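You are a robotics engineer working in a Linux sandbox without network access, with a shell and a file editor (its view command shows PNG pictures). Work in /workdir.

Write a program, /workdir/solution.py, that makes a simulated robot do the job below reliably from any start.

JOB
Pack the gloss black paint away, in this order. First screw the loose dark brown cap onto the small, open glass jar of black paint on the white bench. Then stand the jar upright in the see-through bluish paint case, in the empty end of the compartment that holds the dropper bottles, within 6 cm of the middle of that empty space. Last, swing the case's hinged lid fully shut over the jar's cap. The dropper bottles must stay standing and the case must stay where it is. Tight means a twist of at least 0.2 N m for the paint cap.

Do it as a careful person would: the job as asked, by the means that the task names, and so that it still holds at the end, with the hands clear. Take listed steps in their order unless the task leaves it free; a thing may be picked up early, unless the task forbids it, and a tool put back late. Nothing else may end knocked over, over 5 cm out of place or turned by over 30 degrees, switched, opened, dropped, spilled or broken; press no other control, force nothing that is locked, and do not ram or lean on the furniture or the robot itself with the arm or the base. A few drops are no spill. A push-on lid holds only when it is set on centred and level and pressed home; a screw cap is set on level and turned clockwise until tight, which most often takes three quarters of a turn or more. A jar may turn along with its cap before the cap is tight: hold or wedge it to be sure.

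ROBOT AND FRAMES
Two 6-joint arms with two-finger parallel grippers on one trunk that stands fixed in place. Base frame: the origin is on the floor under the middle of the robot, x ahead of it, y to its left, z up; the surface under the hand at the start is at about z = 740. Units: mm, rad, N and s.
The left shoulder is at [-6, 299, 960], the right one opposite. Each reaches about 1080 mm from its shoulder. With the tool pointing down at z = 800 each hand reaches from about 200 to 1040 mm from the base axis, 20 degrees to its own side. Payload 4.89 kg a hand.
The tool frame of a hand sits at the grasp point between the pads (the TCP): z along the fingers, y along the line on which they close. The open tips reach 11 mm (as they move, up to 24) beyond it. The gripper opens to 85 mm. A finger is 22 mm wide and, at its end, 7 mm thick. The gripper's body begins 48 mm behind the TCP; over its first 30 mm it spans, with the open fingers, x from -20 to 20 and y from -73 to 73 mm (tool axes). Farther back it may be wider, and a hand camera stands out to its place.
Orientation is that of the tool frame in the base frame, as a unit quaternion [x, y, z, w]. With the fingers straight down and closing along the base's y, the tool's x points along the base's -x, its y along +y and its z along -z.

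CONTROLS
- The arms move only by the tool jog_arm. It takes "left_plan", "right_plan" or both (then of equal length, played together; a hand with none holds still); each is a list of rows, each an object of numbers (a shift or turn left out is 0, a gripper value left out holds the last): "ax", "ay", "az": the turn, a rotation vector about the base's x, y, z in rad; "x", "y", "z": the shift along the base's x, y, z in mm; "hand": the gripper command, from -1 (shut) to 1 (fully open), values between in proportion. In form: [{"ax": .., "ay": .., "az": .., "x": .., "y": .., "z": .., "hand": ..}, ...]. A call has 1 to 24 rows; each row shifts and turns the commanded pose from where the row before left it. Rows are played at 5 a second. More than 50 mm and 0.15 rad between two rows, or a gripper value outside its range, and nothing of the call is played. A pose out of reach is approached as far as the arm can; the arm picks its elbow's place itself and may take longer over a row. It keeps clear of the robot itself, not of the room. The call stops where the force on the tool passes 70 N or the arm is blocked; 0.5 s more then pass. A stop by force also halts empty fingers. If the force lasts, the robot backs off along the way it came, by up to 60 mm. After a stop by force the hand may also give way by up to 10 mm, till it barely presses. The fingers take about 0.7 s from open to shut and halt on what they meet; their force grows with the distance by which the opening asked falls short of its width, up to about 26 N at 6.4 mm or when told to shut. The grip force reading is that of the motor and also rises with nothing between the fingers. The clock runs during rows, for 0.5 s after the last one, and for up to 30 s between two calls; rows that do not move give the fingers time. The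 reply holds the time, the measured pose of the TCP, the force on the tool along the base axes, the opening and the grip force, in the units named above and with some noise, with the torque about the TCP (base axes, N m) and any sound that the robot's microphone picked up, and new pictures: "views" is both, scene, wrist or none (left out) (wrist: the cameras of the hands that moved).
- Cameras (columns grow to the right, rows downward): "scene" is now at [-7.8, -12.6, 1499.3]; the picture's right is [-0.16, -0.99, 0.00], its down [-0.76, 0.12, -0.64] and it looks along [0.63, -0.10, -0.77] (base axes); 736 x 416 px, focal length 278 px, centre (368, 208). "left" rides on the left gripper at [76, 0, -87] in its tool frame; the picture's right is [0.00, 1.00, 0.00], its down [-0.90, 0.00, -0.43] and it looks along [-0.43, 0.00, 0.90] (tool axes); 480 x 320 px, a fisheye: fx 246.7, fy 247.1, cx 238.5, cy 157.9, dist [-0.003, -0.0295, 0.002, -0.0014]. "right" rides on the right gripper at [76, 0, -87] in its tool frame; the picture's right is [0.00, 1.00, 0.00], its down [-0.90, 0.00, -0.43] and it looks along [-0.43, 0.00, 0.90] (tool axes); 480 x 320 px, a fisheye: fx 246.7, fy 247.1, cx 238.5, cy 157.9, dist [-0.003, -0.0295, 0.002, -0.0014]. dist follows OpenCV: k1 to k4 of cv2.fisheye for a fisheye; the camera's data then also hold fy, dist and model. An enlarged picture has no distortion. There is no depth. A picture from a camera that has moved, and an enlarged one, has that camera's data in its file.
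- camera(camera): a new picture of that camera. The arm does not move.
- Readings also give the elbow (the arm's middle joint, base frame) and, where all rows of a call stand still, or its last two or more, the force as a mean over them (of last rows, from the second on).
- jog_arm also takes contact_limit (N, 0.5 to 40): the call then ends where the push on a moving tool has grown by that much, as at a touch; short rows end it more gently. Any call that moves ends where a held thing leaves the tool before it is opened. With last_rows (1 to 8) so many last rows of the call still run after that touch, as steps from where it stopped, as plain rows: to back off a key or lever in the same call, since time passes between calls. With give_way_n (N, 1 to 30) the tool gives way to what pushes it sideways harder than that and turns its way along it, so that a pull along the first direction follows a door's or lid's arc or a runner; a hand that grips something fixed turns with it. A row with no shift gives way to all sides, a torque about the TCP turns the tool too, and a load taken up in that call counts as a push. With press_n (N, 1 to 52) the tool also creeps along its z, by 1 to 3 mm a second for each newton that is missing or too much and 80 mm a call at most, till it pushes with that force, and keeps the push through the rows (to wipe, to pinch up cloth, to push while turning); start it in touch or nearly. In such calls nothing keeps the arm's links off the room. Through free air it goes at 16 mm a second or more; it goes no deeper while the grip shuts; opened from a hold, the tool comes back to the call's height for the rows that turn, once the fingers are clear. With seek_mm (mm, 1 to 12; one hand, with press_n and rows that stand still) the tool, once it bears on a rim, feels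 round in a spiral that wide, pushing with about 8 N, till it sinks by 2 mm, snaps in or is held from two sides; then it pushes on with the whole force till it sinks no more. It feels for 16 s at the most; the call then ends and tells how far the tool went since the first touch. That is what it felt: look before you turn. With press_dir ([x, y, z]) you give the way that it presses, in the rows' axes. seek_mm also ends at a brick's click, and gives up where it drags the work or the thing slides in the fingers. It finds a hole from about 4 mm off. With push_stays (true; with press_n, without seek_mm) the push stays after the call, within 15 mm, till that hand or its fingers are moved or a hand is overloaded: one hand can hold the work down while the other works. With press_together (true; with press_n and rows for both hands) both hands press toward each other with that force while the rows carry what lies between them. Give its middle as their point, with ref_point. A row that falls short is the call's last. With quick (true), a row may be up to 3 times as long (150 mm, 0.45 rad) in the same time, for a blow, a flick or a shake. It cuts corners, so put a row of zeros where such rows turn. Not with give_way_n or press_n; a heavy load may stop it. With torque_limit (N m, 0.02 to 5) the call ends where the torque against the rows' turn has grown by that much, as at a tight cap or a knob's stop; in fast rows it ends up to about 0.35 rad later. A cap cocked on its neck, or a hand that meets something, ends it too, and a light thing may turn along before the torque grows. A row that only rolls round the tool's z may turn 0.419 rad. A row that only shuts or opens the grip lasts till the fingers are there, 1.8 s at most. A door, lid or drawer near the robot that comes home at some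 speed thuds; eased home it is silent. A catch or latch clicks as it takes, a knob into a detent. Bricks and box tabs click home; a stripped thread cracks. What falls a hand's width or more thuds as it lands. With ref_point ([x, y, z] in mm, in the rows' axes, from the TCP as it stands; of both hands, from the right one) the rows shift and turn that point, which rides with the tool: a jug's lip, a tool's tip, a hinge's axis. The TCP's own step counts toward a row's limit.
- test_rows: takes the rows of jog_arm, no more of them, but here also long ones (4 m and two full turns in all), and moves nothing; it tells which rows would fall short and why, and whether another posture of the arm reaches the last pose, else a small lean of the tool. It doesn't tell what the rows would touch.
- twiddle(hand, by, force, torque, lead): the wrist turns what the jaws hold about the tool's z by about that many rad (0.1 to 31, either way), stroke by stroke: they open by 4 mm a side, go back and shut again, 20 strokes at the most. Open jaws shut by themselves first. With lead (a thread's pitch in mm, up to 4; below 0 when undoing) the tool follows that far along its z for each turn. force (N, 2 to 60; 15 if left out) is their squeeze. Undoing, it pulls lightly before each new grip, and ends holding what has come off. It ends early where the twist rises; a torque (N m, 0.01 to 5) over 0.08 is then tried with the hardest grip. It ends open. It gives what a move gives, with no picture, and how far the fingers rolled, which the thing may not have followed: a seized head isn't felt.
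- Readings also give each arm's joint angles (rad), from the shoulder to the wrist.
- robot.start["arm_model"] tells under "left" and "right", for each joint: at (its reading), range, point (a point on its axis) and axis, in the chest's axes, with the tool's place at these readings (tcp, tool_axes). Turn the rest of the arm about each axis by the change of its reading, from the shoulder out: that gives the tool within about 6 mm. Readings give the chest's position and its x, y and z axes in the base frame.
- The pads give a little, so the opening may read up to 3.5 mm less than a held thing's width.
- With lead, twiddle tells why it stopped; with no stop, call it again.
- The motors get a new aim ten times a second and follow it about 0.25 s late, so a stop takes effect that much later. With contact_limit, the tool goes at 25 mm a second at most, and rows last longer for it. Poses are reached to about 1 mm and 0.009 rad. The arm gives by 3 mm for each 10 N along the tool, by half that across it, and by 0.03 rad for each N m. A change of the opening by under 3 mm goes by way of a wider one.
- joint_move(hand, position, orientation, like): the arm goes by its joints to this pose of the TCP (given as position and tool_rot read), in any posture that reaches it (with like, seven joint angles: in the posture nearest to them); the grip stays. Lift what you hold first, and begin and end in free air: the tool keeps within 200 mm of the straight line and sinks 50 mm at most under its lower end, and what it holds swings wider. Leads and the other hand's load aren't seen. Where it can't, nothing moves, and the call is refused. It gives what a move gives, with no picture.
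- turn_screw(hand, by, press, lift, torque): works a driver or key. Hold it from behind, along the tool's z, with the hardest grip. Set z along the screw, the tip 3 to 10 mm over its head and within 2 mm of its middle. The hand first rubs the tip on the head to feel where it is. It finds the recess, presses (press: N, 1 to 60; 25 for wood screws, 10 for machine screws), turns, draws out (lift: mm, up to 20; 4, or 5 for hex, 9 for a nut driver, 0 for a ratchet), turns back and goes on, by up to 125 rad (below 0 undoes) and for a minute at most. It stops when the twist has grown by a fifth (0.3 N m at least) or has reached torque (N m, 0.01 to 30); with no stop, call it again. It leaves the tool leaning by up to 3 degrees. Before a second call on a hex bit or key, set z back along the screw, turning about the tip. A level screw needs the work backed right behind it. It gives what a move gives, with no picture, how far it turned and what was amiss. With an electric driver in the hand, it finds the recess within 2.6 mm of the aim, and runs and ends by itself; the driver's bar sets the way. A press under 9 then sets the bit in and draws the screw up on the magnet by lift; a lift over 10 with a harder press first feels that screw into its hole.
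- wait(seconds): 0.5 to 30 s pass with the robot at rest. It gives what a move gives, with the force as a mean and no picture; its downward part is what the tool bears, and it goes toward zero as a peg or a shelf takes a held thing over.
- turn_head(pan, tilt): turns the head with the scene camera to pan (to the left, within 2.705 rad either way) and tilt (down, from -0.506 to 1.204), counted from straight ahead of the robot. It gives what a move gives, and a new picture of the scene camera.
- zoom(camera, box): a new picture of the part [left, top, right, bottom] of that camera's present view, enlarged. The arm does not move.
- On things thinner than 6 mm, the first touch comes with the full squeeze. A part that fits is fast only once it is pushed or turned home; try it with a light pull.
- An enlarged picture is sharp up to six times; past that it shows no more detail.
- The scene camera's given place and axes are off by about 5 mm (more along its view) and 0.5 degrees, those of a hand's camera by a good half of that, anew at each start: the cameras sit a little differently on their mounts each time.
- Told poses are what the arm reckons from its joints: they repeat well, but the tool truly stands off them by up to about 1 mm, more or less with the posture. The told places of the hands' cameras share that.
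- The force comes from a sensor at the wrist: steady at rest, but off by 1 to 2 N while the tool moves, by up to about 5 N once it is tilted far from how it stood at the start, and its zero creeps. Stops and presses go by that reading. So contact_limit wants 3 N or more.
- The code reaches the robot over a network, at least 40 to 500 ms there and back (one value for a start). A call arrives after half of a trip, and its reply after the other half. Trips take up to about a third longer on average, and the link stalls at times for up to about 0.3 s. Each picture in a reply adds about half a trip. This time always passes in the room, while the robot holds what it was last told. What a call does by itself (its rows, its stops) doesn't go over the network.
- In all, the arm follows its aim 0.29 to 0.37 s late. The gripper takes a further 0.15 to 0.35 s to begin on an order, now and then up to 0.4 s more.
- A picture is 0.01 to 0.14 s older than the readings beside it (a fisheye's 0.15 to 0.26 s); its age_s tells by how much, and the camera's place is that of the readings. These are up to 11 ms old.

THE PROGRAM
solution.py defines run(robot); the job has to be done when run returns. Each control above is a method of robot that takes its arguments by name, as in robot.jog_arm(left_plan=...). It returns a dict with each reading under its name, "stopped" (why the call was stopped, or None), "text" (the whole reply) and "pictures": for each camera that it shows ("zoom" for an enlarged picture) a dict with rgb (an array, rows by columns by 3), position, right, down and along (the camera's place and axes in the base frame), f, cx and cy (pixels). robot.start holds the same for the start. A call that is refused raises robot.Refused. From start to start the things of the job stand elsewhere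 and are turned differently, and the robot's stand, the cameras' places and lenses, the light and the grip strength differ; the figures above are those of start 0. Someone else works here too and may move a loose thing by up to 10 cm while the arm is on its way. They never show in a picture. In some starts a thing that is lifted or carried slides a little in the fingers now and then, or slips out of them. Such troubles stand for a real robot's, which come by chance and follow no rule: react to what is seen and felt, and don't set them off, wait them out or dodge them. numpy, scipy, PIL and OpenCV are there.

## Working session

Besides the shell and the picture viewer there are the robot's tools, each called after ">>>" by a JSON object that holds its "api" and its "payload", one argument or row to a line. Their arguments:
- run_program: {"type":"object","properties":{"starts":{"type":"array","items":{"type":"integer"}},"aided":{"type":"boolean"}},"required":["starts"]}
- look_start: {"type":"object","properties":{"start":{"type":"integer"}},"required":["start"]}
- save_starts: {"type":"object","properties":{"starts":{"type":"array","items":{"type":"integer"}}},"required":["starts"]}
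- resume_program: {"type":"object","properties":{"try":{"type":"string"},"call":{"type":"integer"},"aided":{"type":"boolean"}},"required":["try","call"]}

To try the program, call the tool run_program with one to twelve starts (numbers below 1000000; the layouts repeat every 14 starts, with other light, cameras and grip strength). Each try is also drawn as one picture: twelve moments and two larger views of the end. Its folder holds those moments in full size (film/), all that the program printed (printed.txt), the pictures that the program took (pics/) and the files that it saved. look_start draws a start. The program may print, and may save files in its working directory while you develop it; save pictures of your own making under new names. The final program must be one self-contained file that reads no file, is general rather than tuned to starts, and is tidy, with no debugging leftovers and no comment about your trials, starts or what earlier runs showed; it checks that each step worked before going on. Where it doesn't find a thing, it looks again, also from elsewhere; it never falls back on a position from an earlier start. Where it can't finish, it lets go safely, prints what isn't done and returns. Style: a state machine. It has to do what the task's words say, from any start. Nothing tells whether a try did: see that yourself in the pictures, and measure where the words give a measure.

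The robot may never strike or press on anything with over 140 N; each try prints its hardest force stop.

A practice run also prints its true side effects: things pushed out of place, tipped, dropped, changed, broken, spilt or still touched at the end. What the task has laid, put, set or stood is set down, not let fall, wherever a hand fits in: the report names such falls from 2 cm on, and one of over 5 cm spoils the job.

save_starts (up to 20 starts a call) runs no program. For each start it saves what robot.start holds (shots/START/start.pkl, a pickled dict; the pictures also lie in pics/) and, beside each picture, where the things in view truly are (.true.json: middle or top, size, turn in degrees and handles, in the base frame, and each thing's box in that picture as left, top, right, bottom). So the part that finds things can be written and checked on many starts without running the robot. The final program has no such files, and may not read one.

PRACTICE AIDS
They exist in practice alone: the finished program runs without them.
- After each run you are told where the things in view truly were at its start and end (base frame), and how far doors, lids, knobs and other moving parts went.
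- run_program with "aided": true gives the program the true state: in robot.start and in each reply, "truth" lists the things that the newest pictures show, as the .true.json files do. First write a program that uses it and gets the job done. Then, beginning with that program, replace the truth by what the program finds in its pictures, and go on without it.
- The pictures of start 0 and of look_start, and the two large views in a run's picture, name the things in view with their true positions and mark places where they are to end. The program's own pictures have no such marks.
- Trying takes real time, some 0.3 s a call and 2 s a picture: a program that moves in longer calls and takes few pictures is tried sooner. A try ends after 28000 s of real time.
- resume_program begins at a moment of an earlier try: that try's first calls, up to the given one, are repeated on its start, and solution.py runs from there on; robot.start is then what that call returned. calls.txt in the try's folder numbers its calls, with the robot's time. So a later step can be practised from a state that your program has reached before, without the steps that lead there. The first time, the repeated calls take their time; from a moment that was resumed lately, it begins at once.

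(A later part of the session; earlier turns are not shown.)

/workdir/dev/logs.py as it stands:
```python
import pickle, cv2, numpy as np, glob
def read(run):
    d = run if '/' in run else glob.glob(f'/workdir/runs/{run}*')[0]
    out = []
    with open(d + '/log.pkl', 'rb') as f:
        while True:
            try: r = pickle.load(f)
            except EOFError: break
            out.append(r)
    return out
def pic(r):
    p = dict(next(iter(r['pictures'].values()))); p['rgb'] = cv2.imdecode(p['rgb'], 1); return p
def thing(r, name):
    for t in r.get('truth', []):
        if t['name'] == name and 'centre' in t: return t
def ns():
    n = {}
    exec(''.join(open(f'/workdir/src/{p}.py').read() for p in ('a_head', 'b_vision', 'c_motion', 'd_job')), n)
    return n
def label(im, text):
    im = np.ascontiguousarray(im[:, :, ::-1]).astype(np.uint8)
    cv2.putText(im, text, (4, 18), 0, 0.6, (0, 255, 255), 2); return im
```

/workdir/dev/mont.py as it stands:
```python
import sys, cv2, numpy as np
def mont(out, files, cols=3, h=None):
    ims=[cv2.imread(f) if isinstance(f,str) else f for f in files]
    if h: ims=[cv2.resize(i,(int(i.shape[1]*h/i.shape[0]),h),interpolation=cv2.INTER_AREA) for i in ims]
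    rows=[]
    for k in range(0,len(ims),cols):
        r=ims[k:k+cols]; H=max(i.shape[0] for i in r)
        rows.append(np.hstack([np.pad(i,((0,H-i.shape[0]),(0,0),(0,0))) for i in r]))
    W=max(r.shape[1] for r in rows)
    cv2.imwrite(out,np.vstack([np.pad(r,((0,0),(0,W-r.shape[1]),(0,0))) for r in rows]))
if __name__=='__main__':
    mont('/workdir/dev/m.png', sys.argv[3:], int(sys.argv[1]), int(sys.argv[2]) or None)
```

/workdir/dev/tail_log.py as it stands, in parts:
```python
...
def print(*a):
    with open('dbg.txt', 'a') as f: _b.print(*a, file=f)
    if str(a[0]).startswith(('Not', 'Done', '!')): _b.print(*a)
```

>>> {"api": "run_program", "payload": {
  "starts": [0,1,2,4,5,6,8,13],
  "aided": true
}}

```text
start 0: the program ran to its end; ended at 142 s after 119 calls; force stops 0; side effects: none; picture: runs/011_start0/film.png
truly, at the start (base frame, mm): paint jar middle [785.0, 10.0, 763.0], turned -99.0 degrees; paint case top [560.0, -156.0, 744.0], turned 135.0 degrees; paint case lid middle [634.0, -231.0, 948.0], turned to 100.0 degrees (shut 0.0, open 100.0)
truly, at the end (base frame, mm): paint jar middle [643.0, -51.0, 767.0], turned 163.0 degrees; paint case top [560.0, -156.0, 744.0], turned 135.0 degrees; paint case lid middle [531.0, -128.0, 826.0], turned to -0.0 degrees (shut 0.0, open 100.0); dropper bottle middle [501.0, -118.0, 784.0], turned 135.0 degrees; dropper bottle middle [539.0, -80.0, 784.0], turned 135.0 degrees; dropper bottle middle [482.0, -137.0, 784.0], turned 135.0 degrees; paint case middle [534.0, -131.0, 784.0], turned 135.0 degrees; dropper bottle middle [558.0, -61.0, 784.0], turned 135.0 degrees; dropper bottle middle [463.0, -156.0, 784.0], turned 135.0 degrees; dropper bottle middle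 [520.0, -137.0, 784.0], turned 135.0 degrees; dropper bottle middle [558.0, -99.0, 784.0], turned 135.0 degrees; dropper bottle middle [501.0, -156.0, 784.0], turned 135.0 degrees; dropper bottle middle [577.0, -80.0, 784.0], turned 135.0 degrees; dropper bottle middle [482.0, -175.0, 784.0], turned 135.0 degrees; dropper bottle middle [558.0, -137.0, 784.0], turned 135.0 degrees; dropper bottle middle [539.0, -156.0, 784.0], turned 135.0 degrees
truly, parts that move: paint case lid turns from 0 (shut) to 100 (open) degrees: 100 at the start, -0 to 100 on the way, -0 at the end; airbrush trigger slides from 0 (shut) to 4 (open) mm: -0 at the start, -0 to -0 on the way, -0 at the end

start 1: the program ran to its end; ended at 166 s after 121 calls; force stops 0; side effects: none; picture: runs/011_start1/film.png
truly, at the start (base frame, mm): paint jar middle [946.0, 215.0, 763.0], turned -148.0 degrees; paint case top [560.0, -156.0, 744.0], turned 135.0 degrees; paint case lid middle [634.0, -231.0, 948.0], turned to 100.0 degrees (shut 0.0, open 100.0); dropper bottle middle [501.0, -270.0, 784.0], turned 135.0 degrees; dropper bottle middle [482.0, -251.0, 784.0], turned 135.0 degrees; dropper bottle middle [520.0, -251.0, 784.0], turned 135.0 degrees; dropper bottle middle [501.0, -232.0, 784.0], turned 135.0 degrees; dropper bottle middle [463.0, -270.0, 784.0], turned 135.0 degrees; dropper bottle middle [520.0, -288.0, 784.0], turned 135.0 degrees; dropper bottle middle [539.0, -269.0, 784.0], turned 135.0 degrees; dropper bottle middle [463.0, -232.0, 784.0], turned 135.0 degrees; dropper bottle middle [482.0, -213.0, 784.0], turned 135.0 degrees; dropper bottle middle [539.0, -232.0, 784.0], turned 135.0 degrees; dropper bottle middle [520.0, -213.0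, 784.0], turned 135.0 degrees; dropper bottle middle [444.0, -251.0, 784.0], turned 135.0 degrees; dropper bottle middle [558.0, -250.0, 784.0], turned 135.0 degrees
truly, at the end (base frame, mm): paint jar middle [644.0, -51.0, 767.0], turned 111.0 degrees; paint case top [560.0, -156.0, 744.0], turned 135.0 degrees; paint case lid middle [531.0, -128.0, 826.0], turned to -0.0 degrees (shut 0.0, open 100.0); dropper bottle middle [501.0, -118.0, 784.0], turned 135.0 degrees; dropper bottle middle [539.0, -80.0, 784.0], turned 135.0 degrees; dropper bottle middle [482.0, -137.0, 784.0], turned 135.0 degrees; paint case middle [534.0, -131.0, 784.0], turned 135.0 degrees; dropper bottle middle [558.0, -61.0, 784.0], turned 135.0 degrees; dropper bottle middle [463.0, -156.0, 784.0], turned 135.0 degrees; dropper bottle middle [520.0, -137.0, 784.0], turned 135.0 degrees; dropper bottle middle [558.0, -99.0, 784.0], turned 135.0 degrees; dropper bottle middle [501.0, -156.0, 784.0], turned 135.0 degrees; dropper bottle middle [577.0, -80.0, 784.0], turned 135.0 degrees; dropper bottle middle [482.0, -175.0, 784.0], turned 135.0 degrees; dropper bottle middle [558.0, -137.0, 784.0], turned 135.0 degrees; dropper bottle middle [539.0, -156.0, 784.0], turned 135.0 degrees
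truly, parts that move: paint case lid turns from 0 (shut) to 100 (open) degrees: 100 at the start, -0 to 100 on the way, -0 at the end; pressure knob turns from 0 (shut) to 240 (open) degrees: 120 at the start, 120 to 120 on the way, 120 at the end; compressor switch turns from -14 (shut) to 14 (open) degrees: -14 at the start, -14 to -14 on the way, -14 at the end; airbrush trigger slides from 0 (shut) to 4 (open) mm: -0 at the start, -0 to -0 on the way, -0 at the end

start 2: the program ran to its end; ended at 58 s after 42 calls; force stops 0; side effects: gloss black/cap is still touched; picture: runs/011_start2/film.png
truly, at the start (base frame, mm): paint jar middle [831.0, 339.0, 763.0], turned 157.0 degrees; paint case top [595.0, -121.0, 744.0], turned 135.0 degrees; paint case lid middle [669.0, -195.0, 948.0], turned to 100.0 degrees (shut 0.0, open 100.0)
truly, at the end (base frame, mm): paint jar middle [829.0, 334.0, 764.0], turned 159.0 degrees; paint case top [595.0, -121.0, 744.0], turned 135.0 degrees; paint case lid middle [669.0, -195.0, 948.0], turned to 100.0 degrees (shut 0.0, open 100.0); paint cap middle [833.0, 336.0, 795.0], turned -136.0 degrees; paint stirrer middle [933.0, 63.0, 742.0], turned -137.0 degrees; paint stirrer middle [965.0, 45.0, 742.0], turned -131.0 degrees; airbrush holder middle [1150.0, 199.0, 791.0], turned -135.0 degrees; airbrush middle [1157.0, 174.0, 827.0], turned -121.0 degrees; spare mixing cup middle [940.0, -42.0, 759.0], turned -95.0 degrees; dropper bottle middle [593.0, -26.0, 784.0], turned 135.0 degrees; dropper bottle middle [612.0, -45.0, 784.0], turned 135.0 degrees; dropper bottle middle [631.0, -64.0, 784.0], turned 135.0 degrees
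truly, parts that move: paint case lid turns from 0 (shut) to 100 (open) degrees: 100 at the start, 100 to 100 on the way, 100 at the end; airbrush trigger slides from 0 (shut) to 4 (open) mm: -0 at the start, -0 to -0 on the way, -0 at the end
Not done: cap not seated

start 4: the program ran to its end; ended at 121 s after 97 calls; force stops 0; side effects: none; picture: runs/011_start4/film.png
truly, at the start (base frame, mm): paint jar middle [380.0, 732.0, 763.0], turned 118.0 degrees; paint case lid middle [611.0, 235.0, 948.0], turned to 100.0 degrees (shut 0.0, open 100.0); dropper bottle middle [438.0, 301.0, 784.0], turned -180.0 degrees; dropper bottle middle [464.0, 301.0, 784.0], turned -180.0 degrees
truly, at the end (base frame, mm): paint case top [506.0, 235.0, 744.0], turned 180.0 degrees; paint case lid middle [611.0, 235.0, 948.0], turned to 100.0 degrees (shut 0.0, open 100.0); dropper bottle middle [464.0, 301.0, 784.0], turned -180.0 degrees; dropper bottle middle [438.0, 301.0, 784.0], turned -180.0 degrees; dropper bottle middle [464.0, 274.0, 784.0], turned -180.0 degrees; dropper bottle middle [438.0, 274.0, 784.0], turned -180.0 degrees; dropper bottle middle [491.0, 301.0, 784.0], turned -180.0 degrees; dropper bottle middle [491.0, 274.0, 784.0], turned -180.0 degrees; paint cap middle [491.0, 366.0, 786.0], turned -90.0 degrees; dropper bottle middle [518.0, 301.0, 784.0], turned -180.0 degrees; dropper bottle middle [491.0, 247.0, 784.0], turned -180.0 degrees; dropper bottle middle [518.0, 274.0, 784.0], turned -180.0 degrees; paint case middle [471.0, 235.0, 784.0], turned 180.0 degrees; dropper bottle middle [464.0, 221.0, 784.0], turned -180.0 degrees; dropper bottle middle [438.0, 221.0, 784.0], turned -180.0 degrees; dropper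 bottle middle [518.0, 247.0, 784.0], turned -180.0 degrees
truly, parts that move: paint case lid turns from 0 (shut) to 100 (open) degrees: 100 at the start, 100 to 100 on the way, 100 at the end; airbrush trigger slides from 0 (shut) to 4 (open) mm: -0 at the start, -0 to -0 on the way, -0 at the end
Not done: the right hand did not get there: no free way

start 5: the program ran to its end; ended at 225 s after 163 calls; force stops 0; side effects: none; picture: runs/011_start5/film.png
truly, at the start (base frame, mm): paint jar middle [636.0, 98.0, 763.0], turned -25.0 degrees; paint case top [560.0, -156.0, 744.0], turned 135.0 degrees; paint case lid middle [634.0, -231.0, 948.0], turned to 100.0 degrees (shut 0.0, open 100.0)
truly, at the end (base frame, mm): paint jar middle [642.0, -52.0, 767.0], turned 76.0 degrees; paint case top [560.0, -156.0, 744.0], turned 135.0 degrees; paint case lid middle [531.0, -128.0, 826.0], turned to -0.0 degrees (shut 0.0, open 100.0); dropper bottle middle [501.0, -118.0, 784.0], turned 135.0 degrees; dropper bottle middle [539.0, -80.0, 784.0], turned 135.0 degrees; dropper bottle middle [482.0, -137.0, 784.0], turned 135.0 degrees; paint case middle [534.0, -131.0, 784.0], turned 135.0 degrees; dropper bottle middle [558.0, -61.0, 784.0], turned 135.0 degrees; dropper bottle middle [463.0, -156.0, 784.0], turned 135.0 degrees; dropper bottle middle [520.0, -137.0, 784.0], turned 135.0 degrees; dropper bottle middle [558.0, -99.0, 784.0], turned 135.0 degrees; dropper bottle middle [501.0, -156.0, 784.0], turned 135.0 degrees; dropper bottle middle [577.0, -80.0, 784.0], turned 135.0 degrees; dropper bottle middle [482.0, -175.0, 784.0], turned 135.0 degrees; dropper bottle middle [558.0, -137.0, 784.0], turned 135.0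 degrees; dropper bottle middle [539.0, -156.0, 784.0], turned 135.0 degrees
truly, parts that move: paint case lid turns from 0 (shut) to 100 (open) degrees: 100 at the start, -0 to 100 on the way, -0 at the end; airbrush trigger slides from 0 (shut) to 4 (open) mm: -0 at the start, -0 to -0 on the way, -0 at the end

start 6: the program ran to its end; ended at 123 s after 93 calls; force stops 0; side effects: none; picture: runs/011_start6/film.png
truly, at the start (base frame, mm): paint jar middle [448.0, 554.0, 763.0], turned 15.0 degrees; paint case top [456.0, 285.0, 744.0], turned 180.0 degrees; paint case lid middle [561.0, 285.0, 948.0], turned to 100.0 degrees (shut 0.0, open 100.0)
truly, at the end (base frame, mm): paint case top [456.0, 285.0, 744.0], turned 180.0 degrees; paint case lid middle [561.0, 285.0, 948.0], turned to 100.0 degrees (shut 0.0, open 100.0); dropper bottle middle [414.0, 351.0, 784.0], turned -180.0 degrees; dropper bottle middle [388.0, 351.0, 784.0], turned -180.0 degrees; dropper bottle middle [414.0, 324.0, 784.0], turned -180.0 degrees; dropper bottle middle [388.0, 324.0, 784.0], turned -180.0 degrees; dropper bottle middle [441.0, 351.0, 784.0], turned -180.0 degrees; dropper bottle middle [441.0, 324.0, 784.0], turned -180.0 degrees; paint cap middle [441.0, 423.0, 786.0], turned -89.0 degrees; dropper bottle middle [468.0, 351.0, 784.0], turned -180.0 degrees; dropper bottle middle [441.0, 297.0, 784.0], turned -180.0 degrees; dropper bottle middle [468.0, 324.0, 784.0], turned -180.0 degrees; paint case middle [421.0, 285.0, 784.0], turned 180.0 degrees; dropper bottle middle [414.0, 271.0, 784.0], turned -180.0 degrees; dropper bottle middle [388.0, 271.0, 784.0], turned -180.0 degrees; dropper bottle middle [468.0,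 297.0, 784.0], turned -180.0 degrees
truly, parts that move: paint case lid turns from 0 (shut) to 100 (open) degrees: 100 at the start, 100 to 100 on the way, 100 at the end; pressure knob turns from 0 (shut) to 240 (open) degrees: 120 at the start, 120 to 120 on the way, 120 at the end; airbrush trigger slides from 0 (shut) to 4 (open) mm: -0 at the start, -0 to -0 on the way, -0 at the end
Not done: the right hand did not get there: no free way

start 8: the program ran to its end; ended at 58 s after 41 calls; force stops 0; side effects: gloss black/cap is still touched; picture: runs/011_start8/film.png
truly, at the start (base frame, mm): paint jar middle [407.0, 756.0, 763.0], turned -73.0 degrees; paint case lid middle [611.0, 235.0, 948.0], turned to 100.0 degrees (shut 0.0, open 100.0); dropper bottle middle [491.0, 60.0, 784.0], turned -180.0 degrees; dropper bottle middle [438.0, 60.0, 784.0], turned -180.0 degrees; dropper bottle middle [518.0, 60.0, 784.0], turned -180.0 degrees; dropper bottle middle [491.0, 87.0, 784.0], turned -180.0 degrees; dropper bottle middle [438.0, 87.0, 784.0], turned -180.0 degrees; dropper bottle middle [518.0, 87.0, 784.0], turned -180.0 degrees; dropper bottle middle [545.0, 60.0, 784.0], turned -180.0 degrees; dropper bottle middle [464.0, 114.0, 784.0], turned -180.0 degrees; dropper bottle middle [491.0, 114.0, 784.0], turned -180.0 degrees; dropper bottle middle [438.0, 114.0, 784.0], turned -180.0 degrees; dropper bottle middle [518.0, 114.0, 784.0], turned -180.0 degrees; dropper bottle middle [572.0, 60.0, 784.0], turned -180.0 degrees; dropper bottle middle [545.0, 114.0, 784.0], turned -180.0 degrees; dropper bottle middle [464.0, 140.0, 784.0], turned -180.0 degrees
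truly, at the end (base frame, mm): paint jar middle [410.0, 752.0, 764.0], turned -71.0 degrees; paint case top [506.0, 235.0, 744.0], turned 180.0 degrees; paint case lid middle [611.0, 235.0, 948.0], turned to 100.0 degrees (shut 0.0, open 100.0); paint cap middle [411.0, 754.0, 795.0], turned -90.0 degrees; paint stirrer middle [615.0, 605.0, 742.0], turned -92.0 degrees; airbrush holder middle [673.0, 854.0, 791.0], turned -90.0 degrees; paint stirrer middle [650.0, 615.0, 742.0], turned -86.0 degrees; airbrush trigger middle [699.0, 843.0, 846.0], slid to -0.0 (shut 0.0, open 4.0); airbrush middle [695.0, 842.0, 827.0], turned -76.0 degrees; spare mixing cup middle [695.0, 535.0, 759.0], turned -50.0 degrees; spare mixing cup middle [760.0, 570.0, 759.0], turned -90.0 degrees; air hose middle [831.0, 700.0, 763.0]; spare mixing cup middle [740.0, 490.0, 759.0], turned -10.0 degrees; spare airbrush middle [748.0, 1032.0, 820.0], turned 162.0 degrees
truly, parts that move: paint case lid turns from 0 (shut) to 100 (open) degrees: 100 at the start, 100 to 100 on the way, 100 at the end; pressure knob turns from 0 (shut) to 240 (open) degrees: 120 at the start, 120 to 120 on the way, 120 at the end; compressor switch turns from -14 (shut) to 14 (open) degrees: -14 at the start, -14 to -14 on the way, -14 at the end; airbrush trigger slides from 0 (shut) to 4 (open) mm: -0 at the start, -0 to -0 on the way, -0 at the end
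Not done: cap not seated

start 13: the program ran to its end; ended at 157 s after 128 calls; force stops 0; side effects: none; picture: runs/011_start13/film.png
truly, at the start (base frame, mm): paint jar middle [456.0, 467.0, 763.0], turned -35.0 degrees; paint case lid middle [611.0, 235.0, 948.0], turned to 100.0 degrees (shut 0.0, open 100.0)
truly, at the end (base frame, mm): paint jar middle [492.0, 369.0, 767.0], turned 64.0 degrees; paint case top [506.0, 235.0, 744.0], turned 180.0 degrees; paint case lid middle [611.0, 235.0, 948.0], turned to 100.0 degrees (shut 0.0, open 100.0); dropper bottle middle [464.0, 301.0, 784.0], turned -180.0 degrees; dropper bottle middle [438.0, 301.0, 784.0], turned -180.0 degrees; dropper bottle middle [464.0, 274.0, 784.0], turned -180.0 degrees; dropper bottle middle [438.0, 274.0, 784.0], turned -180.0 degrees; dropper bottle middle [491.0, 301.0, 784.0], turned -180.0 degrees; dropper bottle middle [491.0, 274.0, 784.0], turned -180.0 degrees; paint cap middle [492.0, 369.0, 786.0], turned 107.0 degrees; dropper bottle middle [518.0, 301.0, 784.0], turned -180.0 degrees; dropper bottle middle [491.0, 247.0, 784.0], turned -180.0 degrees; dropper bottle middle [518.0, 274.0, 784.0], turned -180.0 degrees; paint case middle [471.0, 235.0, 784.0], turned 180.0 degrees; dropper bottle middle [464.0, 221.0, 784.0], turned -180.0 degrees; dropper bottle middle [438.0, 221.0, 784.0], turned -180.0 degrees
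truly, parts that move: paint case lid turns from 0 (shut) to 100 (open) degrees: 100 at the start, 100 to 100 on the way, 100 at the end; airbrush trigger slides from 0 (shut) to 4 (open) mm: -0 at the start, -0 to -0 on the way, -0 at the end
Not done: the right hand did not get there: no free way
```

```bash
cd /workdir; for s in 2 8; do echo == $s; cut -c1-200 runs/011_start$s/dbg.txt; done; for s in 0 1 4 5 6 13; do echo == $s; grep -v '^    \|swing\|stroke' runs/011_start$s/dbg.txt | grep 'jar \[\|cap \[\|aim\|touch\|seek\|shift' | cut -c1-110;  grep '^    ' runs/011_start$s/dbg.txt | awk -F'[][]' '{split($4,a," "); split($8,b," "); printf "(%s %s %s) ", a[3], b[3], $9}'; echo; done
```

```text
== 2
find_case 0.0
survey 5.8
measure_jar 8.9
  jar [833.   338.08 787.  ] [832.31 338.29 787.  ] 0.56 11.29 0.45
  jar [831.8  337.48 787.  ] [830.69 337.84 787.  ] 0.55 11.58 0.49
  shift [-1.14  0.29  0.14] jar [831.73 337.25 787.  ]
take_cap 16.6
  cap [925.42 217.72 756.  ] 0.86 16.51 1.0
  at [925.1 217.6 766.5] width 32.8
set_cap 31.8
  jar [833.13 335.65 787.  ] [832.69 335.24 787.  ] 0.55 11.4 0.42
  width 32.8
  aim [832.43 334.97 813.5 ] [832.3 334.7 816.5]
  touch [832.6 334.9 813. ] 32.8
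  seek None [832.4 334.7 812.3]
Not done: cap not seated
== 8
find_case 0.0
survey 7.7
measure_jar 11.0
  jar [412.54 755.36 787.  ] [412.31 755.62 787.  ] 0.52 11.7 0.37
  jar [409.54 757.16 787.  ] [409.78 757.   787.  ] 0.58 11.29 0.48
  shift [-0.58 -1.77 -0.85] jar [410.35 755.04 787.  ]
take_cap 18.7
  cap [500.78 711.46 756.  ] 0.86 16.54 1.0
  at [501.  711.5 767.1] width 32.8
set_cap 30.5
  jar [411.75 756.44 787.  ] [411.4  756.12 787.  ] 0.58 11.42 0.47
  width 32.8
  aim [411.4  756.15 814.2 ] [411.5 755.9 817.3]
  touch [411.3 756.  813.4] 32.8
  seek None [410.8 755.6 813.3]
Not done: cap not seated
== 0
  jar [786.4   14.45 787.  ] [787.03  14.7  787.  ] 0.63 11.53 0.79
  jar [781.    13.25 787.  ] [781.3   13.06 787.  ] 0.7 11.52 0.77
  shift [-1.67 -3.9  -1.87] jar [785.15  10.46 787.  ]
  cap [890.96 184.46 756.  ] 0.82 15.85 1.0
  jar [784.75  10.66 787.  ] [785.21  10.76 787.  ] 0.67 11.49 0.81
  aim [785.46  11.   813.3 ] [785.3  10.7 816.6]
  touch [785.6  11.2 802.1] 32.8
(-0.02 -0.01  -2.628 ) (0.14 -0.15  -2.702 ) (0.2 -0.26  -2.775 ) (0.23 -0.26  -2.826 ) (0.24 -0.28  -2.863 ) (0.29 -0.29  -2.891 ) (0.29 -0.33  -2.907 ) (0.32 -0.36  -2.931 ) 
== 1
  jar [945.45 213.37 787.  ] [945.37 213.48 787.  ] 0.63 11.79 0.81
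  jar [945.45 216.97 787.  ] [945.43 216.51 787.  ] 0.63 11.75 0.78
  shift [-0.49 -1.3  -0.61] jar [945.53 214.99 787.  ]
  cap [890.33 184.16 756.  ] 0.86 16.15 1.0
  jar [945.13 215.19 787.  ] [945.36 214.78 787.  ] 0.62 11.78 0.82
  aim [945.52 214.94 813.5 ] [945.6 214.2 815.5]
  touch [945.7 214.5 802.5] 32.9
(-0.01 -0.06  -2.624 ) (0.14 -0.19  -2.704 ) (0.21 -0.23  -2.782 ) (0.25 -0.27  -2.83 ) (0.26 -0.27  -2.848 ) (0.28 -0.27  -2.869 ) (0.3 -0.29  -2.889 ) 
== 4
  jar [382.46 732.79 787.  ] [382.86 733.08 787.  ] 0.53 12.13 0.61
  jar [380.66 735.19 787.  ] [380.21 735.24 787.  ] 0.59 11.55 0.47
  shift [-0.25 -2.18 -1.04] jar [380.45 732.83 787.  ]
  cap [497.39 713.46 756.  ] 0.86 16.43 1.0
  jar [381.25 733.03 787.  ] [381.26 732.61 787.  ] 0.59 10.81 0.47
  aim [381.26 732.25 813.7 ] [381.5 732.5 816.7]
  touch [381.4 732.3 813. ] 32.8
  seek stopped in row 2 (left hand): it sank and bears again, or is held from two sides; the commanded pose is
(0.01 0.01  -1.845 ) (0.16 -0.13  -1.923 ) (0.22 -0.2  -1.996 ) (0.24 -0.18  -2.032 ) (0.27 -0.22  -2.065 ) (0.27 -0.28  -2.084 ) (0.29 -0.27  -2.103 ) (0.31 -0.29  -2.127 ) 
== 5
  jar [635.3   94.97 787.  ] [635.28  94.78 787.  ] 0.54 11.18 0.47
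  jar [634.1   96.17 787.  ] [634.55  96.05 787.  ] 0.56 12.19 0.5
  shift [-0.1  -1.03 -0.49] jar [634.16  94.98 787.  ]
  cap [892.26 180.55 756.  ] 0.84 16.75 1.0
  jar [633.76  95.18 787.  ] [634.45  95.19 787.  ] 0.58 12.2 0.56
  aim [634.48  95.26 813.9 ] [634.7  95.1 816.8]
  touch [634.3  95.  802.6] 33.2
(0. -0.06  -2.634 ) (0.14 -0.14  -2.706 ) (0.2 -0.19  -2.784 ) (0.25 -0.25  -2.83 ) (0.25 -0.29  -2.855 ) (0.26 -0.33  -2.879 ) (0.28 -0.32  -2.895 ) (0.31 -0.33  -2.919 ) 
== 6
  jar [452.08 555.21 787.  ] [451.97 555.49 787.  ] 0.59 10.9 0.53
  jar [445.48 555.21 787.  ] [445.9  555.03 787.  ] 0.63 11.93 0.83
  shift [-0.36 -4.28 -2.03] jar [449.21 551.62 787.  ]
  cap [449.49 756.87 756.  ] 0.86 16.36 1.0
  jar [451.21 550.02 787.  ] [450.51 549.69 787.  ] 0.6 11.71 0.43
  aim [450.51 549.72 813.2 ] [450.8 549.8 816.4]
  touch [450.2 550.2 813.1] 32.8
  seek stopped in row 2 (left hand): it sank and bears again, or is held from two sides; the commanded pose is
(0. 0.01  -1.845 ) (0.16 -0.15  -1.922 ) (0.21 -0.23  -1.994 ) (0.24 -0.23  -2.036 ) (0.27 -0.27  -2.067 ) (0.28 -0.32  -2.085 ) (0.28 -0.31  -2.106 ) (0.3 -0.31  -2.124 ) 
== 13
  jar [457.16 465.32 787.  ] [457.38 465.02 787.  ] 0.65 11.47 0.86
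  jar [457.16 468.32 787.  ] [457.64 468.07 787.  ] 0.7 11.46 0.86
  shift [ 2.29 -0.55 -0.27] jar [455.7 466.7 787. ]
  cap [499.98 709.9  756.  ] 0.81 15.8 1.0
  jar [455.3 466.9 787. ] [455.79 466.7  787.  ] 0.69 11.45 0.84
  aim [455.76 466.78 813.3 ] [455.8 466.7 816.9]
  touch [455.8 467.  801.9] 32.9
(0. -0.02  -1.836 ) (0.16 -0.26  -1.916 ) (0.22 -0.28  -1.984 ) (0.26 -0.25  -2.032 ) (0.28 -0.26  -2.052 ) (0.3 -0.3  -2.071 ) 
```

```bash
cd /workdir; python3 - <<'EOF'
import sys; sys.path.insert(0, '/workdir/dev')
from logs import *
from mont import mont
ims=[]
for s in (2, 8):
    for r in read(f'011_start{s}'):
        if r['control']=='zoom' and ('take_cap' in r['chain'] or 'set_cap' in r['chain']):
            j, c = thing(r, 'paint jar'), thing(r, 'paint cap')
            print(s, r['n'], r['reading']['time'], r['reading']['left_position'], r['reading']['left_width'], j and (j['centre'], j['tilt']), c and (c['centre'], c['tilt'], c['foot_top_z']))
            ims.append(label(pic(r)['rgb'], f"{s}: {r['n']}"))
mont('/workdir/dev/m.png', ims, 6, 260)
EOF
```

```text
2 19 19.2 [957.3, 287.3, 824.8] 85.1 ([831.0, 339.0, 763.0], 0) ([926.0, 219.0, 748.0], 0, [740.0, 757.0])
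2 23 22.7 [925.0, 218.1, 791.5] 56.3 ([831.0, 339.0, 763.0], 0) ([926.0, 219.0, 748.0], 0, [740.0, 757.0])
2 29 29.5 [925.1, 217.5, 766.5] 32.8 ([831.0, 339.0, 763.0], 0) ([926.0, 219.0, 749.0], 0, [740.0, 757.0])
2 32 31.8 [925.5, 217.4, 824.5] 32.8 ([831.0, 339.0, 763.0], 0) ([927.0, 219.0, 807.0], 0, [798.0, 815.0])
2 35 34.6 [885.7, 391.8, 825.2] 32.8 ([831.0, 339.0, 763.0], 0) ([887.0, 393.0, 807.0], 1, [799.0, 816.0])
2 38 36.5 [832.4, 334.5, 825.1] 32.8 ([831.0, 339.0, 763.0], 0) ([834.0, 336.0, 807.0], 0, [799.0, 816.0])
8 19 21.1 [501.1, 786.2, 825.2] 85.1 ([407.0, 756.0, 763.0], 0) ([500.0, 710.0, 748.0], 0, [740.0, 757.0])
8 23 24.6 [500.4, 711.1, 791.0] 56.3 ([407.0, 756.0, 763.0], 0) ([500.0, 710.0, 748.0], 0, [740.0, 757.0])
8 27 28.2 [501.0, 711.5, 767.2] 32.8 ([407.0, 756.0, 763.0], 0) ([501.0, 710.0, 749.0], 0, [740.0, 757.0])
8 30 30.5 [500.6, 712.2, 824.7] 32.8 ([407.0, 756.0, 763.0], 0) ([500.0, 710.0, 806.0], 0, [797.0, 814.0])
8 33 33.1 [409.7, 831.0, 824.5] 32.8 ([407.0, 756.0, 763.0], 0) ([410.0, 829.0, 806.0], 0, [797.0, 814.0])
8 36 35.0 [411.5, 756.1, 825.3] 32.8 ([407.0, 756.0, 763.0], 0) ([411.0, 754.0, 807.0], 0, [798.0, 815.0])
```

View /workdir/dev/m.png

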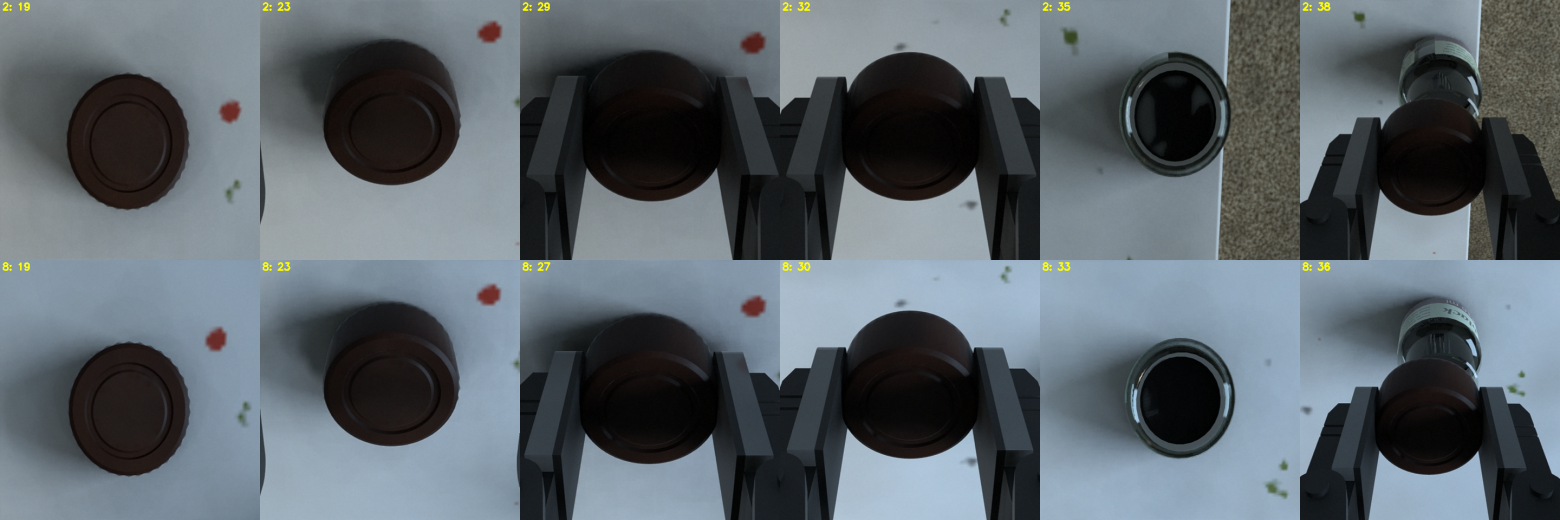

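```bash
cd /workdir && cat src/a_head.py src/b_vision.py
```

```text
"""Cap the paint jar, stand it in the paint case and shut the case's lid.

The left hand finds the things, sets the cap on and runs it down. The right hand holds the
jar for the last, tight twist and afterwards guides the lid down. Lengths are in mm.
"""
import cv2
import numpy as np
from scipy import ndimage, optimize
from scipy.spatial.transform import Rotation

UP = np.array([0.0, 0.0, 1.0])
BENCH = 740.0

# The jar and its cap.
JAR_RADIUS, JAR_HEIGHT = 17.0, 47.0
CAP_RADIUS, CAP_HEIGHT = 16.5, 17.0
CAPPED_HEIGHT = 50.0
SEAT_DEPTH = 11.0               # how far the cap drops over the neck before its thread takes
TIGHT_TWIST = 0.30              # N m, comfortably above the 0.2 asked for

# The case, from the middle of its bottle compartment: u toward the hinge, v to the left.
CASE_FRONT, CASE_BACK, CASE_SIDE = -155.0, 84.0, 194.0
CASE_FLOOR, CASE_RIM = BENCH + 4, BENCH + 87
LID_LENGTH, LID_OPEN = 240.0, np.radians(100)

# The hands.
FINGER_TIP = 23.5               # reach of the nearly shut tips beyond the TCP
CAP_GRIP = 26.5                 # height of the TCP over the rim of a held cap
CAMERA_OUT = 76.0               # the hand camera's distance from the tool's axis
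HOVER = BENCH + 85              # TCP height at which a held cap just clears the jar
ROLL_LIMIT = 2.9


class Trouble(Exception):
    """A step did not work and there is no way left to mend it."""


# ---------------------------------------------------------------- geometry

def unit(vector):
    return vector / np.linalg.norm(vector)


def heading(angle):
    return np.array([np.cos(angle), np.sin(angle), 0.0])


def at(place, z):
    return np.array([place[0], place[1], z], float)


def apart(a, b):
    """Distance between two places, seen from above."""
    return float(np.hypot(a[0] - b[0], a[1] - b[1]))


def wrap(angle):
    return (angle + np.pi) % (2 * np.pi) - np.pi


def turn(rotation_vector):
    return Rotation.from_rotvec(rotation_vector).as_matrix()


def tool_axes(yaw, lean=0.0):
    """Fingers down and the camera behind them as seen along yaw; lean swings the tips forward."""
    ahead, left = heading(yaw), heading(yaw + np.pi / 2)
    return turn(-lean * left) @ np.column_stack([-ahead, left, -UP])


def yaw_of(axes):
    return float(np.arctan2(-axes[0, 1], axes[1, 1]))


def box_distance(points, low, high):
    """Signed distance of points from an axis-parallel box."""
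    out = np.maximum(np.array(low) - points, points - np.array(high))
    return np.linalg.norm(np.maximum(out, 0), axis=-1) + np.minimum(out.max(axis=-1), 0)


class Case:
    """Where the paint case stands and how far its lid is open."""

    def __init__(self, x, y, yaw):
        self.origin, self.yaw = np.array([x, y, 0.0]), yaw
        self.u, self.v = heading(yaw), heading(yaw + np.pi / 2)
        self.axes = np.column_stack([self.u, self.v, UP])
        self.lid = LID_OPEN

    def world(self, points):
        return np.asarray(points, float) @ self.axes.T + self.origin

    def local(self, points):
        return (np.asarray(points, float) - self.origin) @ self.axes

    def distance(self, points):
        """Distance of points from the case's body and lid."""
        local = self.local(points)
        body = box_distance(local, [CASE_FRONT, -CASE_SIDE, 0], [CASE_BACK, CASE_SIDE, CASE_RIM])
        on_lid = (local - [CASE_BACK, 0, CASE_RIM]) @ turn([0, self.lid, 0])
        lid = box_distance(on_lid, [-LID_LENGTH - 5, -CASE_SIDE, -10], [0, CASE_SIDE, 8])
        return np.minimum(body, lid)


# ---------------------------------------------------------------- pictures

class Picture:
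    """A picture with its camera; shift corrects the camera's told place, in its own axes."""

    def __init__(self, data, shift=(0, 0, 0)):
        self.data = data
        self.rgb = np.asarray(data["rgb"], np.float32)
        self.axes = np.column_stack([data["right"], data["down"], data["along"]])
        self.place = np.asarray(data["position"], float) + self.axes @ np.asarray(shift, float)

    def project(self, points):
        """Pixels (column, row) of points; those behind the camera fall far outside."""
        x, y, z = np.moveaxis((np.asarray(points, float) - self.place) @ self.axes, -1, 0)
        if self.data.get("model") == "fisheye":
            out = np.hypot(x, y) + 1e-9
            angle = np.arctan2(out, z)
            scale = angle * (1 + sum(k * angle ** (2 * n + 2) for n, k in enumerate(self.data["dist"]))) / out
            seen = angle < 1.05
        else:
            scale, seen = 1 / np.maximum(z, 1e-9), z > 1
        pixels = np.stack([self.data["cx"] + self.data["f"] * x * scale,
                           self.data["cy"] + self.data.get("fy", self.data["f"]) * y * scale], axis=-1)
        return np.where(seen[..., None], pixels, -1000.0)

    def sample(self, points, image=None):
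        """Colours (or values of image) at a grid of points; NaN where they are out of view."""
        pixels = np.clip(self.project(points), -1000, 5000).astype(np.float32)
        return cv2.remap(self.rgb if image is None else image, pixels[..., 0], pixels[..., 1],
                         cv2.INTER_LINEAR, borderValue=(np.nan,) * 3)

    def top_view(self, centre, half, step):
        """Points of a level square about centre, and their colours."""
        side = np.arange(-half, half + step / 2, step)
        points = np.stack(np.meshgrid(centre[0] + side, centre[1] + side, [centre[2]]), axis=-1)[:, :, 0]
        return points, self.sample(points)


def ring_kernels(radius):
    """Two kernels that, applied to the column and row gradients, give the mean outward slope on a circle."""
    side = np.arange(-int(radius) - 3, int(radius) + 4)
    x, y = np.meshgrid(side, side)
    out = np.hypot(x, y) + 1e-9
    ring = np.exp(-0.5 * (out - radius) ** 2)
    ring /= ring.sum()
    return (ring * x / out).astype(np.float32), (ring * y / out).astype(np.float32)


def find_disc(picture, guess, radius, reach):
    """The middle of the best dark disc of this radius on the level of guess, and its score (0 to 1)."""
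    step = 0.6
    points, rgb = picture.top_view(guess, reach + radius + 3, step)
    grey = np.log(rgb.mean(axis=-1) + 12)
    slopes = [np.nan_to_num(ndimage.gaussian_filter(grey, 1.0, order=order)) for order in ((0, 1), (1, 0))]
    strength = np.hypot(*slopes) + 0.03
    score = sum(cv2.filter2D(slope / strength, -1, kernel, borderType=cv2.BORDER_CONSTANT)
                for slope, kernel in zip(slopes, ring_kernels(radius / step)))
    best = np.unravel_index(np.argmax(score), score.shape)
    return points[best], float(score[best])


def edge_radii(picture, centre, radius, angles, sign, span):
    """At each angle, the radius of the sharpest step (sign 1: brighter outside) on the level of centre."""
    radii = radius + np.arange(-span - 0.6, span + 0.65, 0.05)
    rays = np.column_stack([np.cos(angles), np.sin(angles), np.zeros(len(angles))])
    grey = picture.sample(centre + radii[None, :, None] * rays[:, None]).mean(axis=-1)
    slope = sign * ndimage.gaussian_filter(grey, (0.6, 3), order=(0, 1), mode="nearest")[:, 12:-12]
    best = np.argmax(np.nan_to_num(slope), axis=1)
    found = ~np.isnan(slope).any(axis=1) & (best > 0) & (best < slope.shape[1] - 1)
    return np.where(found, radii[12:-12][best], np.nan)


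def fit_circle(picture, centre, radius, sign, span):
    """Refine a level circle; returns its middle, its radius and the share of it that was seen."""
    angles = np.linspace(0, 2 * np.pi, 120, endpoint=False)
    terms = np.column_stack([np.cos(angles), np.sin(angles), np.ones(len(angles))])
    centre, good = np.array(centre, float), np.zeros(len(angles), bool)
    for width in (span, 0.6, 0.5):
        radii = edge_radii(picture, centre, radius, angles, sign, width)
        seen = ~np.isnan(radii)
        if seen.sum() < 30:
            return centre, radius, 0.0
        fit = optimize.least_squares(lambda q: terms[seen] @ q - radii[seen], [0, 0, np.median(radii[seen])],
                                     loss="cauchy", f_scale=0.12).x
        good = np.abs(terms @ fit - np.nan_to_num(radii)) < 0.25
        centre[:2] += fit[:2]
        radius = fit[2]
    return centre, radius, float(good.mean())


def see_cap(picture, guess):
    """The cap's middle from straight above, or None."""
    centre, score = find_disc(picture, at(guess, BENCH + CAP_HEIGHT - 1), CAP_RADIUS, 25)
    centre, radius, share = fit_circle(picture, centre, CAP_RADIUS, 1, 1.5)
    print("  cap", centre.round(2), round(score, 2), round(radius, 2), round(share, 2))
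    return centre if score > 0.4 and share > 0.5 else None


def see_jar(picture, guess):
    """The middle of the open jar's mouth from straight above, or None."""
    outline, score = find_disc(picture, at(guess, BENCH + JAR_HEIGHT), 13.8, 25)
    centre, radius, share = fit_circle(picture, outline, 11.4, -1, 1.2)
    print("  jar", outline.round(2), centre.round(2), round(score, 2), round(radius, 2), round(share, 2))
    return centre if score > 0.3 and share > 0.3 else None
```

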